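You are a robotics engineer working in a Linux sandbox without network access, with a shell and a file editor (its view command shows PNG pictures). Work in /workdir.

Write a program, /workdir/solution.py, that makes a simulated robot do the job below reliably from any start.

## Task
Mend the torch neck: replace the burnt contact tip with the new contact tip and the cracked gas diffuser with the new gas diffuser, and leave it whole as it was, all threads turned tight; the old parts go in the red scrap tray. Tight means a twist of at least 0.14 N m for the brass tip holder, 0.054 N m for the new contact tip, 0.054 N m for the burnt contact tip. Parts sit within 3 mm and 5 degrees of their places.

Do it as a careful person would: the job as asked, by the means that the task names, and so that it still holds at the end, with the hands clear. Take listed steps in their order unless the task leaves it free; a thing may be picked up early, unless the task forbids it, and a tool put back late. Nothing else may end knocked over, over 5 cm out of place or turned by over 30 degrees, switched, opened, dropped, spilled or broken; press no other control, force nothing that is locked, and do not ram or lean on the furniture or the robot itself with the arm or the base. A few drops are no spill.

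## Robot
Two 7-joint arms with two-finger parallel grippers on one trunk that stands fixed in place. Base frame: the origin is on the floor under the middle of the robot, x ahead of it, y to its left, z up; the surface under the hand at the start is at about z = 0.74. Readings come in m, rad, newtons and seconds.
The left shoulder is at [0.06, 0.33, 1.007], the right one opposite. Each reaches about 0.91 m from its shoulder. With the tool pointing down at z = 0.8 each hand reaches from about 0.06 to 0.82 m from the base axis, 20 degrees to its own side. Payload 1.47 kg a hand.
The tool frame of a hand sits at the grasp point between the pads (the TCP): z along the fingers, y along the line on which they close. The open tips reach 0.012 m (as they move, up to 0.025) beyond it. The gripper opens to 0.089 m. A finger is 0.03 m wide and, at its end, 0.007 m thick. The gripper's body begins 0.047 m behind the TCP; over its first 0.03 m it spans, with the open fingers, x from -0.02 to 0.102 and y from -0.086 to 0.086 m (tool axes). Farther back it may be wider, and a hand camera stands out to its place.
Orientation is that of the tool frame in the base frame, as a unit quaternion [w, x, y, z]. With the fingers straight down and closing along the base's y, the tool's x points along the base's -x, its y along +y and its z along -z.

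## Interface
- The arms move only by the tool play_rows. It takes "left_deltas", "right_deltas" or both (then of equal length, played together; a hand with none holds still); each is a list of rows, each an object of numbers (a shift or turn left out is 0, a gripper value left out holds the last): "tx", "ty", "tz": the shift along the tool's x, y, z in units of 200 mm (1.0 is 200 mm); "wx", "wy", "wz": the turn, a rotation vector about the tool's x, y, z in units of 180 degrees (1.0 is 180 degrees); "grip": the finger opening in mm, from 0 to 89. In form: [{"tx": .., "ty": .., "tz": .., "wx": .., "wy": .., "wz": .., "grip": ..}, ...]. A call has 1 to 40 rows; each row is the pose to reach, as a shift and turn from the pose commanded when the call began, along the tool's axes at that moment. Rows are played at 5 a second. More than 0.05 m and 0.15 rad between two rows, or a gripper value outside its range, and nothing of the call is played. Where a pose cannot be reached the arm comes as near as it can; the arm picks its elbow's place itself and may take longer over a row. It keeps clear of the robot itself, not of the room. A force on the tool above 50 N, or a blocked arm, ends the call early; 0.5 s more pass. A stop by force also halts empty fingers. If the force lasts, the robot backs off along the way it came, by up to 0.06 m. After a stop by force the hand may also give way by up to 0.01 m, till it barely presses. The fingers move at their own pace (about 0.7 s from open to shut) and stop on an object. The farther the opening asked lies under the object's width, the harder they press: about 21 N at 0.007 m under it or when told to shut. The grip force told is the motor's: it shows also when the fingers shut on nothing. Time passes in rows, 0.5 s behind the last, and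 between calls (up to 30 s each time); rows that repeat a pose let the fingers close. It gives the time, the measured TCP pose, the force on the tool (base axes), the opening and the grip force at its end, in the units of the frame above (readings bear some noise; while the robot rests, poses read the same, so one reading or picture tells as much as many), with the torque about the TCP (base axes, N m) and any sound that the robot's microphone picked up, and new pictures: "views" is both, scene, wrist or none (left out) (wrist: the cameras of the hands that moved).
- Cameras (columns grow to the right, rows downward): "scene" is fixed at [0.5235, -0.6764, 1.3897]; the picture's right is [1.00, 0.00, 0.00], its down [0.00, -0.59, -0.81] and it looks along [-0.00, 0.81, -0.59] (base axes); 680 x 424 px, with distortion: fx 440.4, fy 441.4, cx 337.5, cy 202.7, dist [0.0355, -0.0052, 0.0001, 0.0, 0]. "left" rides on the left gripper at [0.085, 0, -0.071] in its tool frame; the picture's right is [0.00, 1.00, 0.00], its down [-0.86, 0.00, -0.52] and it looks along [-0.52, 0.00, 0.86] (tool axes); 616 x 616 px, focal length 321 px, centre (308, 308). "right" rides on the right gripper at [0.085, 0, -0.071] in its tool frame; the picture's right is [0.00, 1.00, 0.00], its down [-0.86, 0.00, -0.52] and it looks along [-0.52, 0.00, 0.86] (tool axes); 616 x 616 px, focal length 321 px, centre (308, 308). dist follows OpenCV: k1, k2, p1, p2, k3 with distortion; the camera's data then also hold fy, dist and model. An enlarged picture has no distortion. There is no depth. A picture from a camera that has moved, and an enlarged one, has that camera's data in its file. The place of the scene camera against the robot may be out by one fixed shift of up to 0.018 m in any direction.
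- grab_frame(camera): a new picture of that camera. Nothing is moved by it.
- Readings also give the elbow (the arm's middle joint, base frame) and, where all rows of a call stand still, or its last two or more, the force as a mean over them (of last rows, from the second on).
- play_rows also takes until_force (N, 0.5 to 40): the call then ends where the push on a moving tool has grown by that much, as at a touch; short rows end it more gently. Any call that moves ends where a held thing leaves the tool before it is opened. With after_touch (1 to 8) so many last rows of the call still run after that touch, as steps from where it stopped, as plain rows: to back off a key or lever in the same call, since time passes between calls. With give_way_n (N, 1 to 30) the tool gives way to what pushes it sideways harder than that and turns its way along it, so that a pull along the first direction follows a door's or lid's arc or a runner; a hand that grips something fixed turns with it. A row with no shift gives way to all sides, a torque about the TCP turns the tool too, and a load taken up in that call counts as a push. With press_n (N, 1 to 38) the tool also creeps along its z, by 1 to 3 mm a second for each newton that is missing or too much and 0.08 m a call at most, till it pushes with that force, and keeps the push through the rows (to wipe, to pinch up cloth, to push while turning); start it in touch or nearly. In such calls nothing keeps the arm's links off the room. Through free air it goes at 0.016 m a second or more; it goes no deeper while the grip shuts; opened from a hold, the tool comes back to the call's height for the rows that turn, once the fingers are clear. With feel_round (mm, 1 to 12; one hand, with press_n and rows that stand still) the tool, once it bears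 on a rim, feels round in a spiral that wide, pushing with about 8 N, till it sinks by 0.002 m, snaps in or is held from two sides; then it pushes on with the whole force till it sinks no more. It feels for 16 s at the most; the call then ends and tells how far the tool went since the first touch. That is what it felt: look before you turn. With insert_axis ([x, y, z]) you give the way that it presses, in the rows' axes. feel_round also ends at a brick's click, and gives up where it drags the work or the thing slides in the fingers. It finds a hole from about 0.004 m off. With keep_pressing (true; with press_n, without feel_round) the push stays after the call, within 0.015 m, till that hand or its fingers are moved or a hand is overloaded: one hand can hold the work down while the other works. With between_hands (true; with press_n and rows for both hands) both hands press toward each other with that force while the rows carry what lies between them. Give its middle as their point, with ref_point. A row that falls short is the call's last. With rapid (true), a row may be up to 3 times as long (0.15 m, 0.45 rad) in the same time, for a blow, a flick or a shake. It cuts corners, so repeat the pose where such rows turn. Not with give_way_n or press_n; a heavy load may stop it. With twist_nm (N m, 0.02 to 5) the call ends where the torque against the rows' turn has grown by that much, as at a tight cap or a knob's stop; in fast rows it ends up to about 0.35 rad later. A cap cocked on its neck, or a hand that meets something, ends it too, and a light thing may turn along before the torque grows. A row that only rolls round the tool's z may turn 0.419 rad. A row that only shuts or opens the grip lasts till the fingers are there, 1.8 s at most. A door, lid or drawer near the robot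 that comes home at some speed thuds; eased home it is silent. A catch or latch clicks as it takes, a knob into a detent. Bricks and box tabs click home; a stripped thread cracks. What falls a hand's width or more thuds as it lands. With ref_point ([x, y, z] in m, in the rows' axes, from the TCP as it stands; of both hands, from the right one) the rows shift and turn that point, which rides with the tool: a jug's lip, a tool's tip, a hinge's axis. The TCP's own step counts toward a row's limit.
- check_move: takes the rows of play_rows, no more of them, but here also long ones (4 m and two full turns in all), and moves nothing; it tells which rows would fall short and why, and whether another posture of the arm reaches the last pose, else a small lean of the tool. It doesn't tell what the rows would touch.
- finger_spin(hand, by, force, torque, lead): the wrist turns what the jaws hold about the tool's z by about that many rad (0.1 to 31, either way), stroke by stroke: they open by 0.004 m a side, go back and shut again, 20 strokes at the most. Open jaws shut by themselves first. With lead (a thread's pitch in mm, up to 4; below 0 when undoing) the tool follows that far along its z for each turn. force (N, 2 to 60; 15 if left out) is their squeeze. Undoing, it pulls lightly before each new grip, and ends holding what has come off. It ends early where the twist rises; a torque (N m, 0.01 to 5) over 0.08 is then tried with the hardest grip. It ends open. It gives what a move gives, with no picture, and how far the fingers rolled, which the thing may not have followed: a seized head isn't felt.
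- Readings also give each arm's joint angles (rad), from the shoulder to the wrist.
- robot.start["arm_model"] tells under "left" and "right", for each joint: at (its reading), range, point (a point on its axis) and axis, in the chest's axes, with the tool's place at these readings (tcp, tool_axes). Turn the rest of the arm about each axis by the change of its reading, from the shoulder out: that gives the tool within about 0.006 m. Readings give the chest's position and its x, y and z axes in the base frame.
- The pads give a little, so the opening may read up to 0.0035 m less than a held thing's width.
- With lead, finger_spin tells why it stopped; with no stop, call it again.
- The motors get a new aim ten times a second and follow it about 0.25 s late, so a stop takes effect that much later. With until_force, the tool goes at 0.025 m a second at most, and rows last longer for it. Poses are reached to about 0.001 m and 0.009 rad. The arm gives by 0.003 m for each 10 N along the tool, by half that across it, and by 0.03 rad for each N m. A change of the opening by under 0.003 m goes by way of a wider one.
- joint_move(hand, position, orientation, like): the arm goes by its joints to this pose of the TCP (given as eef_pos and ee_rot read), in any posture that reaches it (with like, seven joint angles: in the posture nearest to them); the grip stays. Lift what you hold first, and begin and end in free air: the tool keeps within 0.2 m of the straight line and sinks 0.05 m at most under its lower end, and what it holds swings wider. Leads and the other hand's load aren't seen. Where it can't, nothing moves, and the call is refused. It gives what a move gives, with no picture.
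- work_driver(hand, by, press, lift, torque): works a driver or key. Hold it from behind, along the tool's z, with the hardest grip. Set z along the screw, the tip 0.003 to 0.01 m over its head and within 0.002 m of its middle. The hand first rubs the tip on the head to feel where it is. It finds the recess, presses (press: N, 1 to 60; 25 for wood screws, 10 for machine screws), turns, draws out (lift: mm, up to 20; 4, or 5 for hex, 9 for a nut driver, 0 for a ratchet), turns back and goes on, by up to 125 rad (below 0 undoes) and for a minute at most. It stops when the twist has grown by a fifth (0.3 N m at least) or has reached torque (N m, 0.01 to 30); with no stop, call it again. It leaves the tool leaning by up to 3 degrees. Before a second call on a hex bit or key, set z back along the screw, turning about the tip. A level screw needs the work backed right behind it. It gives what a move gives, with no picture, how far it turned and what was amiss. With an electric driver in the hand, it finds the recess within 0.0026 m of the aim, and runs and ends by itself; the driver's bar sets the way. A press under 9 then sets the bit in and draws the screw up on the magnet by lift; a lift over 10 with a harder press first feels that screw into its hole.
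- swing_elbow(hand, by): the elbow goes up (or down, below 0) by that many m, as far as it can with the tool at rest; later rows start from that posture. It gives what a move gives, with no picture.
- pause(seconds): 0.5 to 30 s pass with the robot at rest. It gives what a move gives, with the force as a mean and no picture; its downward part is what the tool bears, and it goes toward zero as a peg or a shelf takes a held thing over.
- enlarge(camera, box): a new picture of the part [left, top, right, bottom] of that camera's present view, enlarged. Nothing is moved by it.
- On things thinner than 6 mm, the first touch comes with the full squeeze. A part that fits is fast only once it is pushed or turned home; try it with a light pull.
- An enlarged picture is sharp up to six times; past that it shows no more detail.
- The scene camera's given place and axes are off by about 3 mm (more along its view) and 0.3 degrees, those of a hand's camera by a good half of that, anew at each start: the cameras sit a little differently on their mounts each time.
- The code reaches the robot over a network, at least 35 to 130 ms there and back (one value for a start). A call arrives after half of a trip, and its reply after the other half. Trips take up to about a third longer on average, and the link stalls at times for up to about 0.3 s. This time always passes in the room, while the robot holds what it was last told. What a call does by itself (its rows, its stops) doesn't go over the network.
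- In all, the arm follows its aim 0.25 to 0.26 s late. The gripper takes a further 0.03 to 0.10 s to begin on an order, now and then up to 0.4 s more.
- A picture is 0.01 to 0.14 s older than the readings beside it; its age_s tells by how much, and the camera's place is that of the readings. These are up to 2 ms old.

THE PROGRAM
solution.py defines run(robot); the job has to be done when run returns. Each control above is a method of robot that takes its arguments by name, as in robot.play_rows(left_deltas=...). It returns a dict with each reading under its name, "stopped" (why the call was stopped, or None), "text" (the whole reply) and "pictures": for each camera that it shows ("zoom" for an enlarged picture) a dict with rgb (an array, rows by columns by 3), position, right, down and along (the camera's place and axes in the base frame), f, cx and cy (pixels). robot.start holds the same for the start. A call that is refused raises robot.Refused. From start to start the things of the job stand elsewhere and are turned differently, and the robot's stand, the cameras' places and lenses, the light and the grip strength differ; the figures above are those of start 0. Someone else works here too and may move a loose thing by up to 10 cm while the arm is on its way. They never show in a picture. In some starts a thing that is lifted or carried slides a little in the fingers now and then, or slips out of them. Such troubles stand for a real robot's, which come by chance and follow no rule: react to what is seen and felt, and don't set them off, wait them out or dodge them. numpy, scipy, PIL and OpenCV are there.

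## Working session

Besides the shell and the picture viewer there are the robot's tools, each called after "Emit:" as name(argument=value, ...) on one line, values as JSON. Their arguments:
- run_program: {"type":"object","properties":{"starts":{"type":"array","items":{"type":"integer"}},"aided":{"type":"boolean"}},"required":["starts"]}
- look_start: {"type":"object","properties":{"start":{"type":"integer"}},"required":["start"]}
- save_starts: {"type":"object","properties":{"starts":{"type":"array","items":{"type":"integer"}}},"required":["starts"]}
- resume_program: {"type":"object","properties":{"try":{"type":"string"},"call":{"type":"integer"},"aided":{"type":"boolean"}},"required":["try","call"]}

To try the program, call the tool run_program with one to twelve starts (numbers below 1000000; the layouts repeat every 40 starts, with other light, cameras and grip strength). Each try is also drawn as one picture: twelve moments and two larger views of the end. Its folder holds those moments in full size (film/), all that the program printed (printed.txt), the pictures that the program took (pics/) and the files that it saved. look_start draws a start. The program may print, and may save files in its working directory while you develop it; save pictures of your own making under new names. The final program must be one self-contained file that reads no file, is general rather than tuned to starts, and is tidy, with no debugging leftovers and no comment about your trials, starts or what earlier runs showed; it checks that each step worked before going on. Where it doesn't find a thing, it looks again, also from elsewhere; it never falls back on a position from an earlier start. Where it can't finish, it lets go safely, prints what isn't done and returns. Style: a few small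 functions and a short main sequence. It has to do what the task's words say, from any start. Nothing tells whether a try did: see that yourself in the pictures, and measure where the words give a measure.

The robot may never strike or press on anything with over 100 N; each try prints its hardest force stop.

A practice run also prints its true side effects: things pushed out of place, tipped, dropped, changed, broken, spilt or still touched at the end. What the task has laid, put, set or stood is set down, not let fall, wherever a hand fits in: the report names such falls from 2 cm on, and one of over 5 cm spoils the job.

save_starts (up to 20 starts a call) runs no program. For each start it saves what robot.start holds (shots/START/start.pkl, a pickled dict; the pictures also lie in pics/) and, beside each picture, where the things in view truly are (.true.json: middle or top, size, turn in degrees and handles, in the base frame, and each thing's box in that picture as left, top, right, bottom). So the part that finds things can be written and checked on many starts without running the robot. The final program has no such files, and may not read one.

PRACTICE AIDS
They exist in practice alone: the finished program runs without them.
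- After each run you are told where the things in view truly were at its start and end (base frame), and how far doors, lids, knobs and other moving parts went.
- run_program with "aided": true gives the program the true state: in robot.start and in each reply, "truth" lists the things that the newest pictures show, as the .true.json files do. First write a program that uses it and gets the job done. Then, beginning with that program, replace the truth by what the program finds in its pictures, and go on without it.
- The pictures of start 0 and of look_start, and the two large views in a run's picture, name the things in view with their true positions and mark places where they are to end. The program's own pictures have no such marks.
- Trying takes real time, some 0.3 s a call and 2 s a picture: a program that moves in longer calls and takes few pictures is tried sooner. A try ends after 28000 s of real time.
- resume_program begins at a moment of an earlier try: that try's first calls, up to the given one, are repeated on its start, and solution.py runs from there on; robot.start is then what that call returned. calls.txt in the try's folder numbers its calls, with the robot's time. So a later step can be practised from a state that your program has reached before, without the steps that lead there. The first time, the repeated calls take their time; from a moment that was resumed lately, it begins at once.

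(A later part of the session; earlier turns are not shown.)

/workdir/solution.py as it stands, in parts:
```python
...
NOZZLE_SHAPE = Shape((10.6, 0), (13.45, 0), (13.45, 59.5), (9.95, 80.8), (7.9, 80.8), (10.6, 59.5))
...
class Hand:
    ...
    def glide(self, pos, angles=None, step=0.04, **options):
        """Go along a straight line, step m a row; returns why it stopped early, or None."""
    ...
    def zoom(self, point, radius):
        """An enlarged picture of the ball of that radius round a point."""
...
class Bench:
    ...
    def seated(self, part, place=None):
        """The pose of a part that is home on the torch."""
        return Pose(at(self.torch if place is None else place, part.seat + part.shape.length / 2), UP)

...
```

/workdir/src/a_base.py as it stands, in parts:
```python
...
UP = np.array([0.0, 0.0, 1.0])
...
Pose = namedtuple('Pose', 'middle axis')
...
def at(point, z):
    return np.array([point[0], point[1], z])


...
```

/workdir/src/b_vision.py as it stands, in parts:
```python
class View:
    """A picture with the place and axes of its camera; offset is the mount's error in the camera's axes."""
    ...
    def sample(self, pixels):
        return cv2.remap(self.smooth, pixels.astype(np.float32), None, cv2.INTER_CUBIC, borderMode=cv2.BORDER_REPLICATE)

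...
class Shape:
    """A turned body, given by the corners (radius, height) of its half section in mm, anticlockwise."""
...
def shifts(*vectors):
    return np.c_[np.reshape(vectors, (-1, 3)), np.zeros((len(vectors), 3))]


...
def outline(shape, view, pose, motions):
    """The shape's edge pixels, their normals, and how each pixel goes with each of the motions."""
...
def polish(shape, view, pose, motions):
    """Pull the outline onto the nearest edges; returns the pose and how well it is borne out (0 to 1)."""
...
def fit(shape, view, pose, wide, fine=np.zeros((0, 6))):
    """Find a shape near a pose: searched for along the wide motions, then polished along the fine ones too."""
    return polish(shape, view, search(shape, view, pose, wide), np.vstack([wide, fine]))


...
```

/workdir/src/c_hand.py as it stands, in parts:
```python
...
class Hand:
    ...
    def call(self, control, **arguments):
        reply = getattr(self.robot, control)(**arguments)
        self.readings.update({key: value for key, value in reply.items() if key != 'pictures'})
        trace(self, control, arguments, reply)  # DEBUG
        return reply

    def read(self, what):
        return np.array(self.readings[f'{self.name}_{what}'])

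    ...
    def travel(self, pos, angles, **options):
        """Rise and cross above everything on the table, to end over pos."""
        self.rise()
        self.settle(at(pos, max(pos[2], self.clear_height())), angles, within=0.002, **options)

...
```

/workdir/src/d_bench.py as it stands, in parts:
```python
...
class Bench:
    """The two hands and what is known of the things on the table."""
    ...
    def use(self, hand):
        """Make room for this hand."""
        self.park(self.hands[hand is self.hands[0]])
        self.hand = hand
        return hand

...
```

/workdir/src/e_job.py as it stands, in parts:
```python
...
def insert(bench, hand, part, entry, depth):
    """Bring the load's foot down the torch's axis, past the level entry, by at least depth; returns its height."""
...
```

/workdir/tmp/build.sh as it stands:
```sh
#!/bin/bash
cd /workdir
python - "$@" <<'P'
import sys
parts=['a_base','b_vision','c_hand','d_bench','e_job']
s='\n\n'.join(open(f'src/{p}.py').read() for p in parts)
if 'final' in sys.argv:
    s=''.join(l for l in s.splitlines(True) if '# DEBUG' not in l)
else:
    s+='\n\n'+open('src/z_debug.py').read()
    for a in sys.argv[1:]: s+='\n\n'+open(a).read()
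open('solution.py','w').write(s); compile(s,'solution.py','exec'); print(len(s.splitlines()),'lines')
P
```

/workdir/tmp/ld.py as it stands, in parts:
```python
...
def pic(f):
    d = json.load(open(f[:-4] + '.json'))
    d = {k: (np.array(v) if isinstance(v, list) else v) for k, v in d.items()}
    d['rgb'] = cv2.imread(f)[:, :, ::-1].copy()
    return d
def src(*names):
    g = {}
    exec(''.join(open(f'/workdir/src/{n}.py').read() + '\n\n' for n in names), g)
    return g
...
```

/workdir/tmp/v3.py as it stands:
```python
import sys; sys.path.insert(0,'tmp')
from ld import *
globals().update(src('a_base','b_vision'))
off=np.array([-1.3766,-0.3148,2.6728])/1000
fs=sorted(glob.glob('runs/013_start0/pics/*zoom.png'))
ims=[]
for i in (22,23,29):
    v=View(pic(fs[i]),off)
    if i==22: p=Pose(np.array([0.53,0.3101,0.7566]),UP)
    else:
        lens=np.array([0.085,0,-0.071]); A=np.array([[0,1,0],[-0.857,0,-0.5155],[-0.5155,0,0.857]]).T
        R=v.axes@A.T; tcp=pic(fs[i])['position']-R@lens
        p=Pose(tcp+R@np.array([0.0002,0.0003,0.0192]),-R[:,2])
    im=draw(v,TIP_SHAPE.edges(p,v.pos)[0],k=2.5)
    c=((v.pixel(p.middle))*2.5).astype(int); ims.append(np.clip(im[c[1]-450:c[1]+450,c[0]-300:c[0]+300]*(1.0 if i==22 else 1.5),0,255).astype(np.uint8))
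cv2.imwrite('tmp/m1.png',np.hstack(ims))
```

View /workdir/tmp/m1.png

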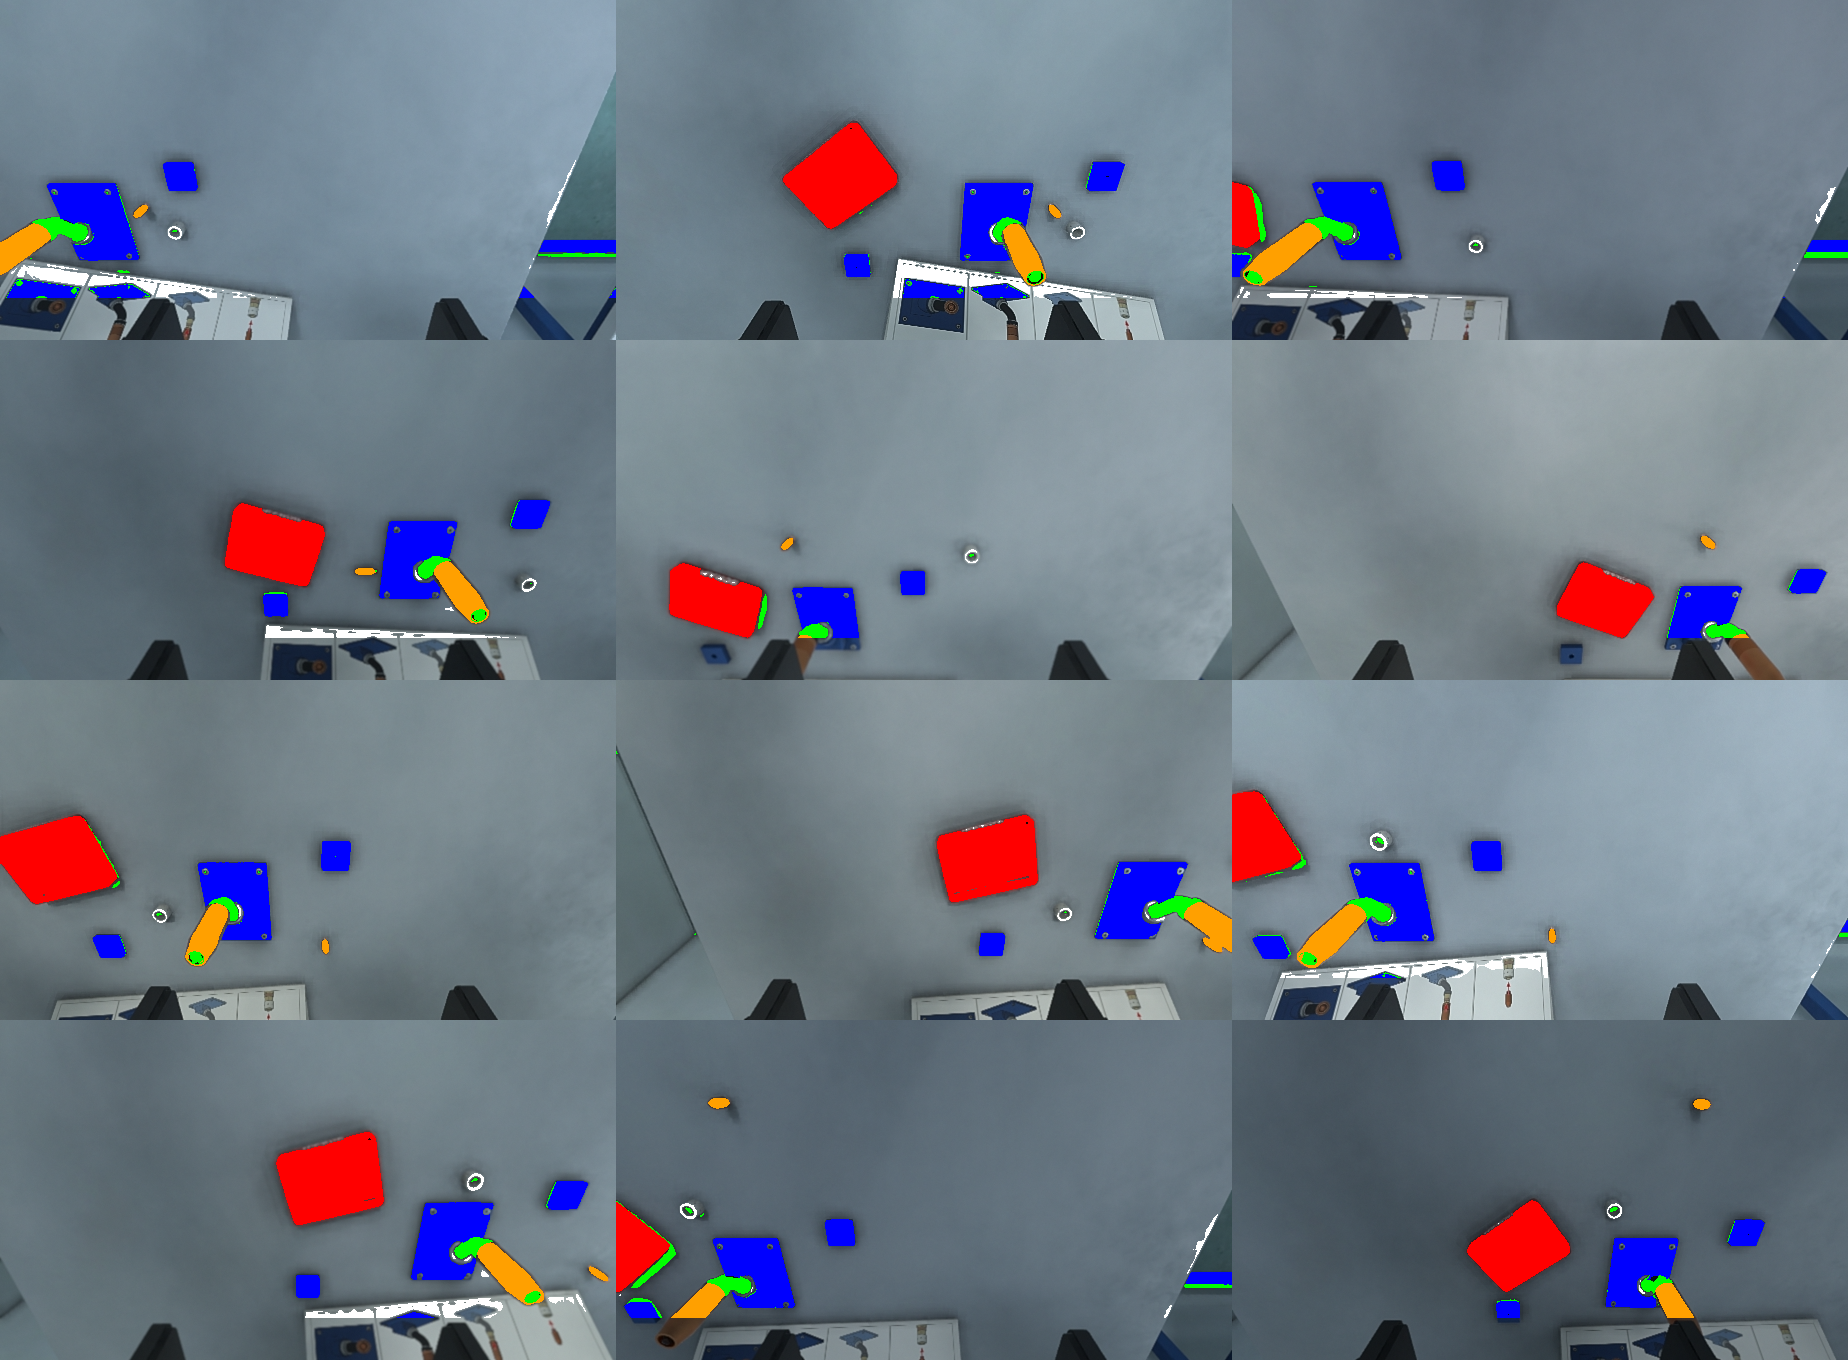

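```bash
cd /workdir && sed -i 's/(22,23,29)/(21,22,26)/; s/i==22/i==21/g' tmp/v3.py && python tmp/v3.py
```

```text
(no output)
```

View /workdir/tmp/m1.png

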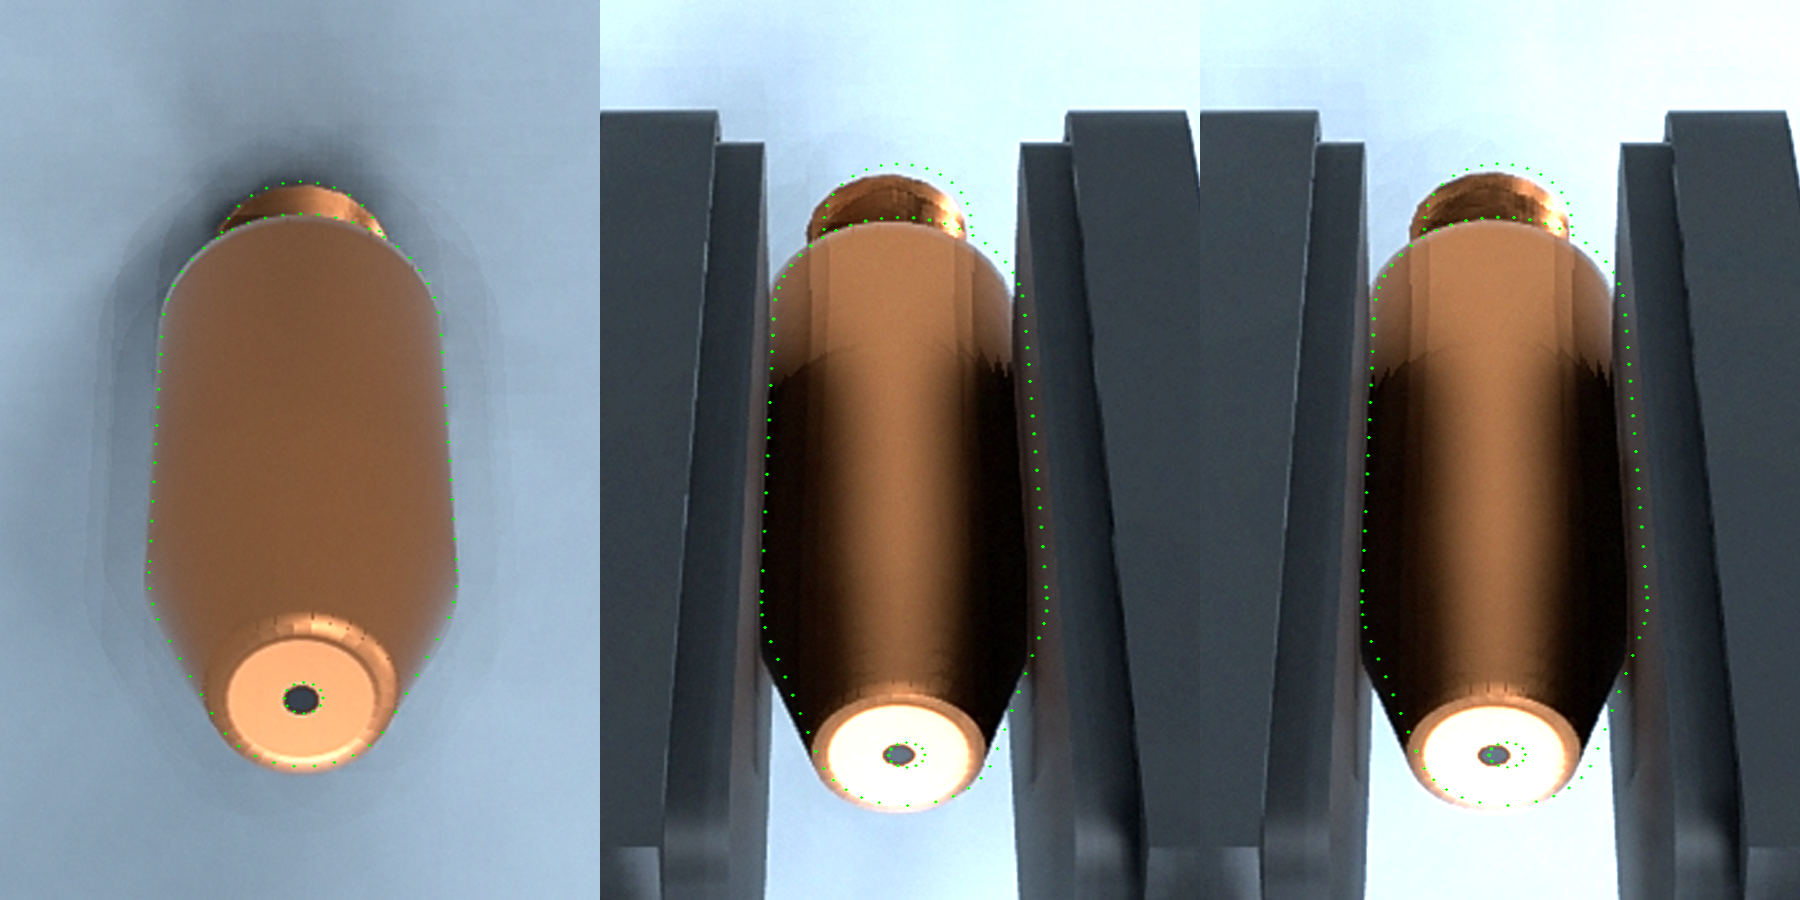

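```bash
cd /workdir && cat > tmp/ba2.py <<'E'
import sys; sys.path.insert(0,'tmp')
from ld import *
from scipy.optimize import minimize
globals().update(src('a_base','b_vision'))
L=np.array([-1.3766,-0.3148,2.6728])/1000; R=np.array([-0.7701,0.9975,-3.2667])/1000
d='runs/013_start0/pics/'
def tip(p): rs,cs,zs,c,Rr,zc,rt,ct,Ln,h=p; return Shape((h,0),(rs-.7,0),(rs,cs),(rs,zs),(Rr-c,zs),(Rr,zs+c),(Rr,zc),(rt,Ln-ct),(rt-.7,Ln),(h,Ln))
def dif(p): Rr,c,ri,ci,Ln=p; return Shape((ri+ci,0),(Rr-c,0),(Rr,c),(Rr,Ln-c),(Rr-c,Ln),(ri+ci,Ln),(ri,Ln-ci),(ri,ci))
sets={'tip':(tip,[3.7,1.1,7,.6,5.95,25.2,3.6,.6,33.1,.6],[(d+'158_zoom.png',L,[.53,.3101]),(d+'185_zoom.png',L,[.4717,.2381]),(d+'210_zoom.png',L,[.4727,.2381]),(d+'236_zoom.png',L,[.4723,.2359]),('runs/006_start0/pics/063_zoom.png',L,[.5305,.3105]),('runs/006_start0/pics/063_zoom.png',L,[.5305,.3105]),(d+'155_zoom.png',L,[.5304,.3101])]),
'dif':(dif,[9.95,.8,7.3,.8,18.3],[(d+'123_zoom.png',R,[.5029,.0858]),(d+'120_zoom.png',R,[.5029,.0853]),('runs/006_start0/pics/065_zoom.png',L,[.502,.085]),('runs/007_start0/pics/067_zoom.png',L,[.502,.085])])}
for name,(mk,p0,vs) in sets.items():
    p0=np.array(p0); W=shifts([.004,0,0],[0,.004,0],[0,0,.0002])
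    V=[]
    for f,o,xy in vs:
        v=View(pic(f),o); sh=mk(p0); p,s=fit(sh,v,Pose(at(xy,.74+sh.length/2),UP),W); V.append((v,p.middle))
    def cost(p,verbose=False):
        sh=mk(p); tot=[]
        for v,m in V:
            ps,s=polish(sh,v,Pose(at(m,.74+sh.length/2),UP),W)
            px,n,_=outline(sh,v,ps,W); st=np.arange(-6.5,6.6,.25)
            c=v.sample(px[:,None]+st[:,None]*n[:,None]); sl=np.linalg.norm(c[:,4:]-c[:,:-4],axis=2); e=st[sl.argmax(1)+2]
            tot.append(np.mean(np.log1p((e/.7)**2)))
            if verbose: print('  ',ps.middle-[0,0,sh.length/2],round(s,2),round(tot[-1],2))
        return np.mean(tot)
    p=p0.copy(); best=cost(p); print(name,best)
    for step in (.25,.12,.06,.03):
        for rep in range(3):
            for i in range(len(p)):
                for sg in (1,-1):
                    q=p.copy(); q[i]+=sg*step; c=cost(q)
                    if c<best: p,best=q,c; break
    print(name,p.round(2),best); cost(p,True)
E
time python tmp/ba2.py
```

```text
tip 0.9277964879852306
tip [ 3.88  1.21  6.82  0.6   5.92 25.36  3.6   0.72 33.1   0.63] 0.8042960678243517
   [0.5301 0.3102 0.74  ] 0.75 0.71
   [0.4718 0.2383 0.74  ] 0.75 0.72
   [0.4728 0.2382 0.74  ] 0.76 0.65
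   [0.4724 0.2361 0.74  ] 0.76 0.75
   [0.5314 0.3099 0.74  ] 0.73 0.85
   [0.5314 0.3099 0.74  ] 0.73 0.85
   [0.5304 0.3102 0.74  ] 0.62 1.1
dif 0.6811705011318128
dif [ 9.98  0.7   7.21  0.95 18.36] 0.2562598760598055
   [0.503  0.0856 0.74  ] 0.79 0.23
   [0.5028 0.0853 0.74  ] 0.81 0.28
   [0.5019 0.0845 0.7401] 0.83 0.26
   [0.502  0.0846 0.7401] 0.82 0.26
real	0m49.648s
user	0m49.418s
sys	0m0.554s
```

```bash
cd /workdir && grep -E '\.(2[4-9]|4[4-9]|5[0-4]|9[0-7]|11[7-9]|12[0-6]) ' runs/013_start0/log.txt | sed 's/!!.*//; s/np.float64//' | cut -c1-200
```

```text
[   4.5]    colour new contact tip 0.95 0.56 0.37
[  38.5]       .24 l play_r 1 {'grip': (40.9)} p[ 0.5941 -0.0004  0.9571] a[13.4 -0.1] w40.9/0.2 F[ 0.4 -0.3 -0.5] Tz-0.01 j[ 0.6  0.6 -0.1  1.3  0.1  1.3 -2.4] 
[  41.9]       .25 l play_r 14 {'until_force': 6} p[ 0.5943 -0.0005  0.8898] a[13.4 -0.1] w40.9/0.1 F[ 0.5 -0.4  0.6] Tz-0.01 j[ 0.6  0.6 -0.1  1.4  0.1  1.1 -2.4] 
[  42.7]       .26 l play_r 1  p[ 0.5943 -0.0005  0.89  ] a[13.  -0.2] w40.9/0.0 F[ 0.7 -0.5 -1.2] Tz0.02 j[ 0.6  0.6 -0.1  1.4  0.1  1.1 -2.4] 
[  43.7]       .27 l play_r 1 {'grip': 0} p[0.5941 0.0002 0.8901] a[13.  -0.2] w26.8/21.3 F[-0.8  2.1  0.2] Tz0.01 j[ 0.6  0.6 -0.1  1.4  0.1  1.1 -2.4] 
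[  45.8]       .28 l play_r 8  p[ 0.5936 -0.001   0.9117] a[13.  -0.2] w26.8/21.2 F[-0.7 -0.9 -1.5] Tz0.01 j[ 0.6  0.6 -0.1  1.4  0.1  1.2 -2.4] 
[  47.4]       .29 l play_r 4  p[0.5933 0.0007 0.9895] a[12.9  0.1] w26.8/20.8 F[-0.8  0.2 -1.5] Tz-0.06 j[ 0.6  0.6 -0.1  1.2  0.1  1.4 -2.4] 
[  69.4]       .44 r play_r 1 {'grip': (25.7)} p[ 0.5936 -0.0007  0.9569] a[-13.2   0.3] w26.0/0.1 F[-0.3  0.1 -0.6] Tz0.01 j[ 0.8  0.6 -0.3  1.3  0.2  1.3 -2.4] 
[  70.2]       .45 r play_r 1 {'grip': (25.7)} p[ 0.5938 -0.0001  0.957 ] a[-13.1  -0.2] w26.0/0.0 F[ 0.2  0.  -0.3] Tz0.01 j[ 0.8  0.6 -0.3  1.3  0.2  1.3 -2.5] 
[  72.2]       .46 r play_r 7 {'until_force': 6} p[0.5943 0.0007 0.9231] a[-13.1  -0.2] w26.0/0.1 F[0.2 0.7 0.3] Tz0.0 j[ 0.8  0.6 -0.3  1.4  0.2  1.2 -2.5] 
[  73.0]       .47 r play_r 1  p[ 0.594  -0.0007  0.9236] a[-13.6   0.3] w26.0/0.2 F[-1.1 -0.4 -0.4] Tz-0.02 j[ 0.8  0.6 -0.3  1.4  0.2  1.2 -2.4] 
[  74.5]       .48 r play_r 1  p[0.5931 0.0008 0.9224] a[-13.2  -0.1] w26.0/0.1 F[ 0.1  0.7 -0.1] Tz0.01 j[ 0.8  0.6 -0.3  1.4  0.2  1.2 -2.5] 
[  75.3]       .49 r play_r 1  p[ 0.5942 -0.0005  0.9233] a[-13.2  -0.1] w26.0/0.1 F[ 1.2 -0.2 -1.3] Tz-0.01 j[ 0.8  0.6 -0.3  1.4  0.2  1.2 -2.5] 
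[ 145.7]       .50 r finger 0 {'by': -31, 'lead': (-1.25), 'force': 20} p[0.5946 0.0002 0.9262] a[6.7 0.6] w18.8/0.2 F[ 0.5 -1.4  0. ] Tz-0.01 j[ 0.2  0.6  0.4  1.4 -0.3  1.2 -2.5] 
[ 191.1]       .51 r finger 0 {'by': -31, 'lead': (-1.25), 'force': 60} p[ 0.5951 -0.0002  0.9325] a[16.4  0.9] w12.0/20.4 F[-0.1  0.  -0.5] Tz0.01 j[ 0.1  0.6  0.6  1.4 -0.4  1.2 -2.7] 
[ 191.9]       .52 r play_r 1 {'grip': 0} p[ 0.595  -0.0003  0.9323] a[16.4  0.8] w12.0/20.6 F[ 0.8  0.1 -1.2] Tz0.01 j[ 0.1  0.6  0.6  1.4 -0.4  1.2 -2.7] 
[ 194.0]       .53 r play_r 8  p[0.5943 0.0006 0.9545] a[16.4  0.8] w12.0/20.4 F[0.6 0.2 0.4] Tz0.01 j[ 0.2  0.6  0.6  1.3 -0.3  1.3 -2.7] 
[ 195.0]       .54 r play_r 2  p[0.5947 0.0002 0.9904] a[16.4  0.8] w12.0/20.7 F[ 0.   0.6 -1.1] Tz-0.01 j[ 0.2  0.6  0.6  1.2 -0.3  1.4 -2.7] 
[ 199.3]       .59 r play_r 3  p[ 0.52   -0.1743  0.9904] a[-59.9   0.2] w12.0/20.9 F[ 0.3 -0.4 -0.8] Tz-0.01 j[-0.1  0.   0.4  1.9 -0.   1.2 -1.8] 
[ 241.9]       .90 r play_r 1 {'grip': 32.0} p[ 0.5949 -0.0003  0.957 ] a[-60.3  -0.1] w32.0/0.0 F[ 0.7 -0.1 -0.4] Tz0.01 j[ 0.2  0.6  0.5  1.3 -0.3  1.3 -1.4] 
[ 242.7]       .91 r play_r 1 {'grip': 32.0} p[0.5941 0.0001 0.9568] a[-60.3  -0.1] w32.0/0.1 F[0.2 0.  0.3] Tz-0.01 j[ 0.2  0.6  0.5  1.3 -0.3  1.3 -1.4] 
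[ 246.1]       .92 r play_r 14 {'until_force': 6} p[ 0.5943 -0.0005  0.889 ] a[-60.1   0.1] w32.0/0.0 F[ 0.3 -0.1  0.5] Tz0.02 j[ 0.2  0.6  0.4  1.4 -0.3  1.1 -1.4] 
[ 246.8]       .93 r play_r 1  p[ 0.5941 -0.0002  0.891 ] a[-59.7   0. ] w32.0/0.1 F[ 0.  -0.2  0.7] Tz0.01 j[ 0.2  0.7  0.5  1.4 -0.3  1.1 -1.4] 
[ 258.3]       .94 r finger 0 {'by': 3, 'lead': (1.25), 'torque': 0.2, 'force': 30} p[0.5951 0.0002 0.8908] a[-69.8   0. ] w27.7/0.0 F[0.2 0.2 0.4] Tz0.01 j[ 0.2  0.6  0.4  1.4 -0.3  1.1 -1.2] 
[ 268.9]       .95 r finger 0 {'by': 3, 'lead': (1.25), 'torque': 0.2, 'force': 30} p[0.595  0.0004 0.8908] a[-72.5   0. ] w27.7/0.1 F[-0.6  0.1 -0.2] Tz0.0 j[ 0.3  0.6  0.4  1.4 -0.3  1.1 -1.2] 
[ 270.4]       .96 r play_r 4  p[0.5941 0.0004 0.9902] a[-72.5  -0.2] w27.7/0.0 F[-0.5 -0.6  0.2] Tz0.0 j[ 0.3  0.6  0.4  1.2 -0.2  1.4 -1.2] 
[ 271.9]       .97 r play_r 4 {'grip': (33.9)} p[0.5053 0.0862 0.9893] a[-60.4   0. ] w33.8/0.0 F[ 0.  -0.2  0.7] Tz0.02 j[ 0.4  0.5  0.5  1.3 -0.3  1.4 -1.2] 
[ 272.6]    colour new gas diffuser 1.27 1.20 1.15
[ 290.8]       .117 r play_r 4  p[ 0.5958 -0.0011  0.9286] a[-13.2  -0.6] w19.0/20.8 F[-0.3 -0.3 -1. ] Tz0.01 j[ 0.2  0.7  0.6  1.3 -0.4  1.3 -2.2] 
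[ 291.6]       .118 r play_r 1  p[0.5942 0.0002 0.9292] a[-13.2   0. ] w19.0/20.8 F[ 0.8  0.3 -0.4] Tz0.0 j[ 0.2  0.7  0.6  1.3 -0.4  1.3 -2.2] 
[ 292.6]       .119 r play_r 1  p[ 0.5959 -0.0019  0.9281] a[-13.8  -0.7] w19.0/20.9 F[ 0.4 -0.1  0. ] Tz-0.01 j[ 0.1  0.7  0.6  1.3 -0.3  1.3 -2.2] 
[ 293.3]       .120 r play_r 1  p[0.5959 0.0004 0.93  ] a[-13.2  -0.6] w19.0/20.7 F[-0.4 -0.2  0. ] Tz-0.03 j[ 0.2  0.7  0.6  1.3 -0.4  1.3 -2.2] 
[ 294.1]       .121 r play_r 1  p[ 0.595  -0.0009  0.9288] a[-13.2  -0.1] w19.0/20.6 F[ 0.6 -0.2  0.2] Tz-0.02 j[ 0.2  0.7  0.6  1.3 -0.4  1.3 -2.2] 
[ 294.9]       .122 r play_r 1  p[ 0.5952 -0.001   0.9289] a[-13.2  -0.7] w19.0/21.0 F[ 0.3 -0.2 -0.5] Tz-0.02 j[ 0.1  0.7  0.6  1.3 -0.3  1.3 -2.2] 
[ 296.9]       .123 r play_r 18 {'until_force': 3} p[ 0.5953 -0.0006  0.921 ] a[-13.2  -0.7] w19.0/20.5 F[-0.3  0.3 -0.4] Tz0.0 j[ 0.1  0.7  0.6  1.3 -0.4  1.2 -2.2] 
[ 315.5]       .124 r play_r 2 {'press_n': 8, 'feel_round': 2} p[0.5954 0.0003 0.9029] a[-13.1  -0.4] w19.0/20.7 F[-1.9 -1.9  7.9] Tz0.01 j[ 0.2  0.7  0.6  1.4 -0.4  1.2 -2.2] 
[ 316.9]       .125 r play_r 1 {'grip': 29.0} p[0.5953 0.0002 0.9028] a[-13.2  -0.4] w28.8/0.2 F[ 0.7 -0.1  0.3] Tz-0.01 j[ 0.2  0.7  0.6  1.4 -0.4  1.2 -2.2] 
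[ 317.8]       .126 r play_r 2 {'grip': 50.0} p[ 0.5931 -0.0001  0.9598] a[-13.6  -0.5] w49.5/0.0 F[0.  0.1 0.1] Tz-0.02 j[ 0.2  0.6  0.6  1.3 -0.3  1.3 -2.2] 
[ 317.8]    colour new gas diffuser 1.35 1.28 1.22
[ 325.6]    colour new contact tip 0.77 0.54 0.39
[ 328.9]    see#136 examine new contact tip l s=0.74 [0.53   0.3101 0.7567] ax [0. 0. 1.]
[ 328.9]    colour new contact tip 0.77 0.48 0.32
[ 330.6]       .138 l play_r 1  p[0.53   0.3107 0.8039] a[60.  -0.3] w25.1/0.0 F[-0.7 -0.7 -0.1] Tz0.02 j[ 0.4  0.3 -0.4  2.2  0.2  0.7 -2.2] 
[ 336.5]       .143 l play_r 4  p[0.53   0.311  0.8066] a[59.9 -0.2] w12.1/20.9 F[-0.5  0.6 -0.3] Tz-0.01 j[ 0.5  0.3 -0.4  2.2  0.2  0.7 -2.2] 
[ 340.1]    see#148 inspect new contact tip l s=0.62 tool [-3.5508  0.3417 23.117 ] ax [-0.0819  0.0029 -0.9966] exp [-3.0419  0.4229 23.0576]
[ 353.9]       .156 l play_r 1 {'grip': (25.7)} p[0.4736 0.24   0.9902] a[60.1 -0.2] w26.0/0.1 F[0.  0.  0.1] Tz0.02 j[ 0.6 -0.2 -0.3  2.2 -0.1  1.2 -1.8] 
[ 353.9]    colour new contact tip 0.74 0.51 0.38
[ 357.2]    colour new contact tip 0.75 0.45 0.31
[ 381.0]    colour new contact tip 0.72 0.50 0.37
[ 384.4]    colour new contact tip 0.80 0.49 0.33
[ 411.7]    colour new contact tip 0.80 0.50 0.34
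```

```bash
cd /workdir && cat > tmp/x1.py <<'E'
def run(robot):
    b = Bench(robot); h = b.use(b.hands[0])
    h.travel(np.array([0.55, -0.1, 1.0]), (-30, 0))
    p0, R0 = h.pos, h.rot
    cmd = np.zeros(3)
    def out(tag):
        print(tag, 'cmd', (cmd * 1000).round(1), 'err', ((R0.inv().apply(h.pos - p0) - cmd) * 1000).round(1), np.degrees((R0.inv() * h.rot).as_rotvec()).round(1), h.read('joint angles'))
    def step(d, n=1, hold=0, tag='', **kw):
        d = np.array(d) / 1000
        rows = [dict(zip(('tx', 'ty', 'tz'), (d * min(i + 1, n) / n / 0.2).tolist())) for i in range(n + hold)]
        h.call('play_rows', right_deltas=rows, **kw); cmd[:] += d; out(tag)
    h.call('pause', seconds=1); out('pause')
    for i in range(2): step([0, 0, 0], tag='zero ')
    for s in (1, -1):
        for i in range(5): step([0.2 * s, 0, 0], tag='x    ')
    h.call('pause', seconds=1); out('pause')
    for s in (1, -1):
        for i in range(3): step([0, 0.5 * s, 0], hold=3, tag='y    ')
    for i in range(5): step([0, 0, 2], n=2, tag='z    ')
    h.call('pause', seconds=1); out('pause')
    for i in range(3): step([0, 0, 6], n=6, until_force=3, tag='zf   ')
    for i in range(2): step([0, 0, 0.02], tag='tiny ')
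    for i in range(4): step([0, 0, 15 * (-1) ** (i + 1)], n=2, tag='big  ')
    h.call('pause', seconds=1); out('pause')
E
tmp/build.sh tmp/x1.py
```

```text
1038 lines
```

Emit:
run_program(starts=[0], aided=true)

```text
start 0: the program ran to its end; ended at 46 s after 38 calls; force stops 0; side effects: none; picture: runs/014_start0/film.png
truly, at the start (base frame, m): new gas diffuser middle [0.503, 0.086, 0.749], turned 62.0 degrees; new contact tip middle [0.532, 0.311, 0.756], turned -14.0 degrees; copper nozzle middle [0.595, 0.0, 0.879], turned -90.0 degrees; burnt contact tip middle [0.595, 0.0, 0.904], turned -90.0 degrees; neck scrap tray top [0.532, -0.197, 0.744], turned -63.0 degrees
truly, at the end (base frame, m): new gas diffuser middle [0.503, 0.086, 0.749], turned 62.0 degrees; new contact tip middle [0.532, 0.311, 0.756], turned -14.0 degrees; copper nozzle middle [0.595, 0.0, 0.879], turned -90.0 degrees; burnt contact tip middle [0.595, 0.0, 0.904], turned -90.0 degrees; neck scrap tray top [0.532, -0.197, 0.744], turned -63.0 degrees; red scrap tray middle [0.532, -0.197, 0.752], turned -63.0 degrees; leaflet middle [0.869, 0.013, 0.873], turned -78.0 degrees
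 cmd [0. 0. 0.] err [0.6 0.9 0.9] [0. 0. 0.] [ 0.845  0.239 -0.459  1.676  0.113  1.248 -2.255]
pause cmd [0. 0. 0.] err [0.6 0.9 0.9] [0. 0. 0.] [ 0.845  0.239 -0.459  1.676  0.113  1.248 -2.255]
y     cmd [0.  0.5 0. ] err [0.6 0.4 0.9] [0. 0. 0.] [ 0.845  0.239 -0.459  1.676  0.113  1.248 -2.255]
y     cmd [0. 1. 0.] err [0.3 0.2 0.7] [0. 0. 0.] [ 0.843  0.241 -0.459  1.672  0.113  1.248 -2.255]
y     cmd [0.  1.5 0. ] err [0.8 0.3 0.8] [0. 0. 0.] [ 0.843  0.243 -0.457  1.67   0.113  1.25  -2.253]
y     cmd [0. 1. 0.] err [0.3 0.2 0.9] [0. 0. 0.] [ 0.843  0.241 -0.457  1.672  0.113  1.248 -2.255]
y     cmd [0.  0.5 0. ] err [0.3 0.7 0.9] [0. 0. 0.] [ 0.843  0.241 -0.459  1.672  0.113  1.248 -2.255]
y     cmd [0. 0. 0.] err [0.3 1.2 0.9] [0. 0. 0.] [ 0.843  0.241 -0.459  1.672  0.113  1.248 -2.255]
z     cmd [0. 0. 2.] err [0.1 0.8 0.4] [0. 0. 0.] [ 0.843  0.241 -0.457  1.677  0.113  1.244 -2.255]
z     cmd [0. 0. 4.] err [0.4 0.6 0.8] [ 0.1 -0.  -0. ] [ 0.841  0.243 -0.457  1.682  0.113  1.239 -2.255]
z     cmd [0. 0. 6.] err [0.2 0.5 0.7] [0. 0. 0.] [ 0.841  0.243 -0.456  1.688  0.115  1.232 -2.257]
z     cmd [0. 0. 8.] err [-0.1 -0.1  0.8] [0. 0. 0.] [ 0.84   0.243 -0.456  1.695  0.115  1.225 -2.258]
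z     cmd [ 0.  0. 10.] err [-0.5 -0.1  1.4] [0. 0. 0.] [ 0.84   0.244 -0.456  1.7    0.115  1.22  -2.258]
pause cmd [ 0.  0. 10.] err [-0.6 -0.1  1.2] [0. 0. 0.] [ 0.84   0.244 -0.456  1.7    0.115  1.22  -2.258]
zf    cmd [ 0.  0. 16.] err [ 0.  -0.1  0.9] [0. 0. 0.] [ 0.84   0.246 -0.452  1.712  0.115  1.204 -2.258]
zf    cmd [ 0.  0. 22.] err [-0.2  0.1  0.5] [0. 0. 0.] [ 0.838  0.25  -0.45   1.724  0.119  1.19  -2.26 ]
zf    cmd [ 0.  0. 28.] err [0.3 1.2 0.7] [ 0.1 -0.  -0. ] [ 0.836  0.257 -0.447  1.733  0.12   1.175 -2.26 ]
tiny  cmd [ 0.  0. 28.] err [0.2 1.2 0.5] [0. 0. 0.] [ 0.836  0.255 -0.447  1.733  0.12   1.175 -2.26 ]
tiny  cmd [ 0.  0. 28.] err [0.2 1.2 0.5] [0. 0. 0.] [ 0.836  0.255 -0.447  1.733  0.12   1.175 -2.26 ]
big   cmd [ 0.  0. 13.] err [0.7 0.2 0.6] [0. 0. 0.] [ 0.834  0.243 -0.445  1.709  0.113  1.211 -2.255]
big   cmd [ 0.  0. 28.] err [0.5 0.3 0.8] [0. 0. 0.] [ 0.831  0.253 -0.44   1.738  0.117  1.173 -2.258]
big   cmd [ 0.  0. 13.] err [0.2 0.1 0.6] [0. 0. 0.] [ 0.827  0.241 -0.438  1.707  0.11   1.211 -2.255]
big   cmd [ 0.  0. 28.] err [-0.  -0.8  1.3] [0.  0.1 0. ] [ 0.822  0.251 -0.433  1.74   0.115  1.173 -2.258]
pause cmd [ 0.  0. 28.] err [-0.1 -0.7  0.9] [0. 0. 0.] [ 0.822  0.25  -0.433  1.74   0.115  1.171 -2.258]
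```

```bash
cd /workdir && cat > tmp/x1.py <<'E'
def run(robot):
    b = Bench(robot); h = b.use(b.hands[0])
    T = np.array([0.595, 0, 0])
    h.travel(T, (-30, 0)); h.glide(at(T, 0.965), (-30, 0)); h.call('pause', seconds=1)
    p0, R0 = h.pos, h.rot
    cmd = np.zeros(3); first = []
    pose = b.seated(b.nozzle, T)
    def out(tag):
        view = h.zoom(pose.middle + 0.025 * UP, 0.028)
        p, s = fit(NOZZLE_SHAPE, view, pose, shifts(*np.eye(3) * 0.005))
        top = p.middle + 0.04 * UP
        rel = R0.inv().apply(top - view.pos); first.append(rel)
        print(tag, 'cmd', (cmd * 1000).round(1), 'read', ((R0.inv().apply(h.pos - p0) - cmd) * 1000).round(1), 'true', ((first[0] - rel - cmd) * 1000).round(2), 'top', ((top - T) * 1000).round(2))
    def step(d, n=1, hold=0, tag='', w=None, **kw):
        d = np.array(d) / 1000
        rows = [dict(zip(('tx', 'ty', 'tz'), (d * min(i + 1, n) / n / 0.2).tolist())) for i in range(n + hold)]
        if w: rows[-1]['wy'] = w / 180
        h.call('play_rows', right_deltas=rows, **kw); cmd[:] += d; out(tag)
    out('start')
    for s in (1, -1):
        for i in range(5): step([0, 0.25 * s, 0], tag='y  ')
    for s in (1, -1):
        for i in range(3): step([0.3 * s, 0, 0], tag='x  ')
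    for i in range(4): step([0, 0, 4], n=2, tag='z  ')
    for i in range(4): step([0, 0, 15 * (-1) ** (i + 1)], n=2, tag='big')
    for w in (.3, -.3, -.3, .3): step([0, 0, 0], w=w, tag=f'w{w}')
    h.glide(at(T, 1.0))
E
tmp/build.sh tmp/x1.py; sed -i 's/^        print(tag/        say(" ".join(map(str, (tag/; s/((top - T) \* 1000).round(2))$/((top - T) * 1000).round(2)))))/' solution.py; python -c "import ast;ast.parse(open('solution.py').read())"
```

```text
1041 lines
```

Emit:
run_program(starts=[0], aided=true)

```text
start 0: the program ran to its end; ended at 41 s after 62 calls; force stops 0; side effects: none; picture: runs/015_start0/film.png
truly, at the start (base frame, m): new gas diffuser middle [0.503, 0.086, 0.749], turned 62.0 degrees; new contact tip middle [0.532, 0.311, 0.756], turned -14.0 degrees; copper nozzle middle [0.595, 0.0, 0.879], turned -90.0 degrees; burnt contact tip middle [0.595, 0.0, 0.904], turned -90.0 degrees; neck scrap tray top [0.532, -0.197, 0.744], turned -63.0 degrees
truly, at the end (base frame, m): new gas diffuser middle [0.503, 0.086, 0.749], turned 62.0 degrees; new contact tip middle [0.532, 0.311, 0.756], turned -14.0 degrees; copper nozzle middle [0.595, 0.0, 0.879], turned -90.0 degrees; burnt contact tip middle [0.595, 0.0, 0.904], turned -90.0 degrees; neck scrap tray top [0.532, -0.197, 0.744], turned -63.0 degrees; leaflet middle [0.869, 0.013, 0.873], turned -78.0 degrees; red scrap tray middle [0.532, -0.197, 0.752], turned -63.0 degrees
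```

```bash
cd /workdir && grep cmd runs/015_start0/log.txt | cut -c10-
```

```text
start cmd [0. 0. 0.] read [0. 0. 0.] true [0. 0. 0.] top [  0.87   0.5  915.99]
y   cmd [0.  0.2 0. ] read [ 0.  -0.2  0. ] true [-0.02 -0.24  0.01] top [  0.85   0.5  916.  ]
y   cmd [0.  0.5 0. ] read [ 0.  -0.5  0. ] true [ 0.   -0.49  0.  ] top [  0.86   0.49 915.99]
y   cmd [0.  0.8 0. ] read [-0.6 -0.3  0.1] true [-0.79 -0.22 -0.06] top [  1.02   0.43 915.94]
y   cmd [0. 1. 0.] read [-0.6 -0.5  0.1] true [-0.75 -0.5  -0.09] top [  0.97   0.43 915.9 ]
y   cmd [0.  1.2 0. ] read [-0.6 -0.8  0.1] true [-0.77 -0.75 -0.07] top [  1.05   0.45 915.93]
y   cmd [0. 1. 0.] read [-0.4  0.1  0.1] true [-0.37  0.31  0.04] top [  0.99   0.45 915.73]
y   cmd [0.  0.8 0. ] read [-0.4  0.4 -0. ] true [-0.36  0.54  0.01] top [  1.01   0.45 915.8 ]
y   cmd [0.  0.5 0. ] read [-0.7  0.   0.1] true [-0.97 -0.09 -0.02] top [  0.72   0.33 915.87]
y   cmd [0.  0.2 0. ] read [-0.7  0.4  0.1] true [-0.9   0.2  -0.03] top [  0.76   0.35 915.86]
y   cmd [0. 0. 0.] read [-0.7  0.5  0.1] true [-0.9   0.43 -0.02] top [  0.76   0.37 915.87]
x   cmd [0.3 0.  0. ] read [ 0.1 -0.  -0. ] true [-0.25  0.    0.04] top [  0.91   0.47 915.73]
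x   cmd [0.6 0.  0. ] read [-0.3 -0.1 -0.1] true [-0.65  0.02  0.02] top [  0.91   0.51 915.82]
x   cmd [0.9 0.  0. ] read [-0.6 -0.1 -0.1] true [-0.89  0.   -0.02] top [  0.97   0.49 915.77]
x   cmd [0.6 0.  0. ] read [-0.3 -0.1 -0.1] true [-0.59 -0.   -0.03] top [  0.97   0.49 915.76]
x   cmd [0.3 0.  0. ] read [ 0.  -0.1 -0.1] true [-0.32 -0.   -0.01] top [  0.95   0.51 915.78]
x   cmd [0. 0. 0.] read [ 0.3 -0.1 -0.1] true [-0.03 -0.01  0.01] top [  0.94   0.52 915.8 ]
z   cmd [0. 0. 4.] read [ 0.2 -0.1 -0.7] true [-0.08 -0.06 -0.84] top [  0.93   0.39 915.96]
z   cmd [0. 0. 8.] read [-0.1 -0.  -0.5] true [-0.26 -0.11 -0.43] top [  1.     0.34 915.86]
z   cmd [ 0.  0. 12.] read [-0.3 -0.1 -0.1] true [-0.4  -0.12 -0.13] top [  0.88   0.22 915.96]
z   cmd [ 0.  0. 16.] read [-0.6 -0.2  0.4] true [-0.63 -0.12  0.21] top [  0.99   0.45 915.9 ]
big cmd [0. 0. 1.] read [-0.4 -0.1  0.1] true [-0.42 -0.32 -0.03] top [  1.06   0.38 915.96]
big cmd [ 0.  0. 16.] read [-0.3 -0.1 -0.2] true [-0.45 -0.16 -0.15] top [  0.87   0.59 915.74]
big cmd [0. 0. 1.] read [-0.3 -0.3 -0.2] true [-0.39 -0.16  0.16] top [  1.11   0.43 915.95]
big cmd [ 0.  0. 16.] read [-0.4 -0.3 -0.4] true [-0.42 -0.35 -0.59] top [  0.88   0.44 915.7 ]
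w0.3 cmd [ 0.  0. 16.] read [-0.4 -0.4 -0.9] true [-0.97 -0.17 -1.58] top [  0.92   0.65 916.01]
w-0.3 cmd [ 0.  0. 16.] read [-0.6 -0.4 -0.4] true [-0.52 -0.46 -0.53] top [  0.86   0.48 915.96]
w-0.3 cmd [ 0.  0. 16.] read [-0.4 -0.3 -0.7] true [-0.45 -0.41 -0.77] top [  0.89   0.5  915.93]
w0.3 cmd [ 0.  0. 16.] read [-0.4 -0.3 -0.6] true [-0.46 -0.4  -0.73] top [  0.88   0.5  915.96]
```

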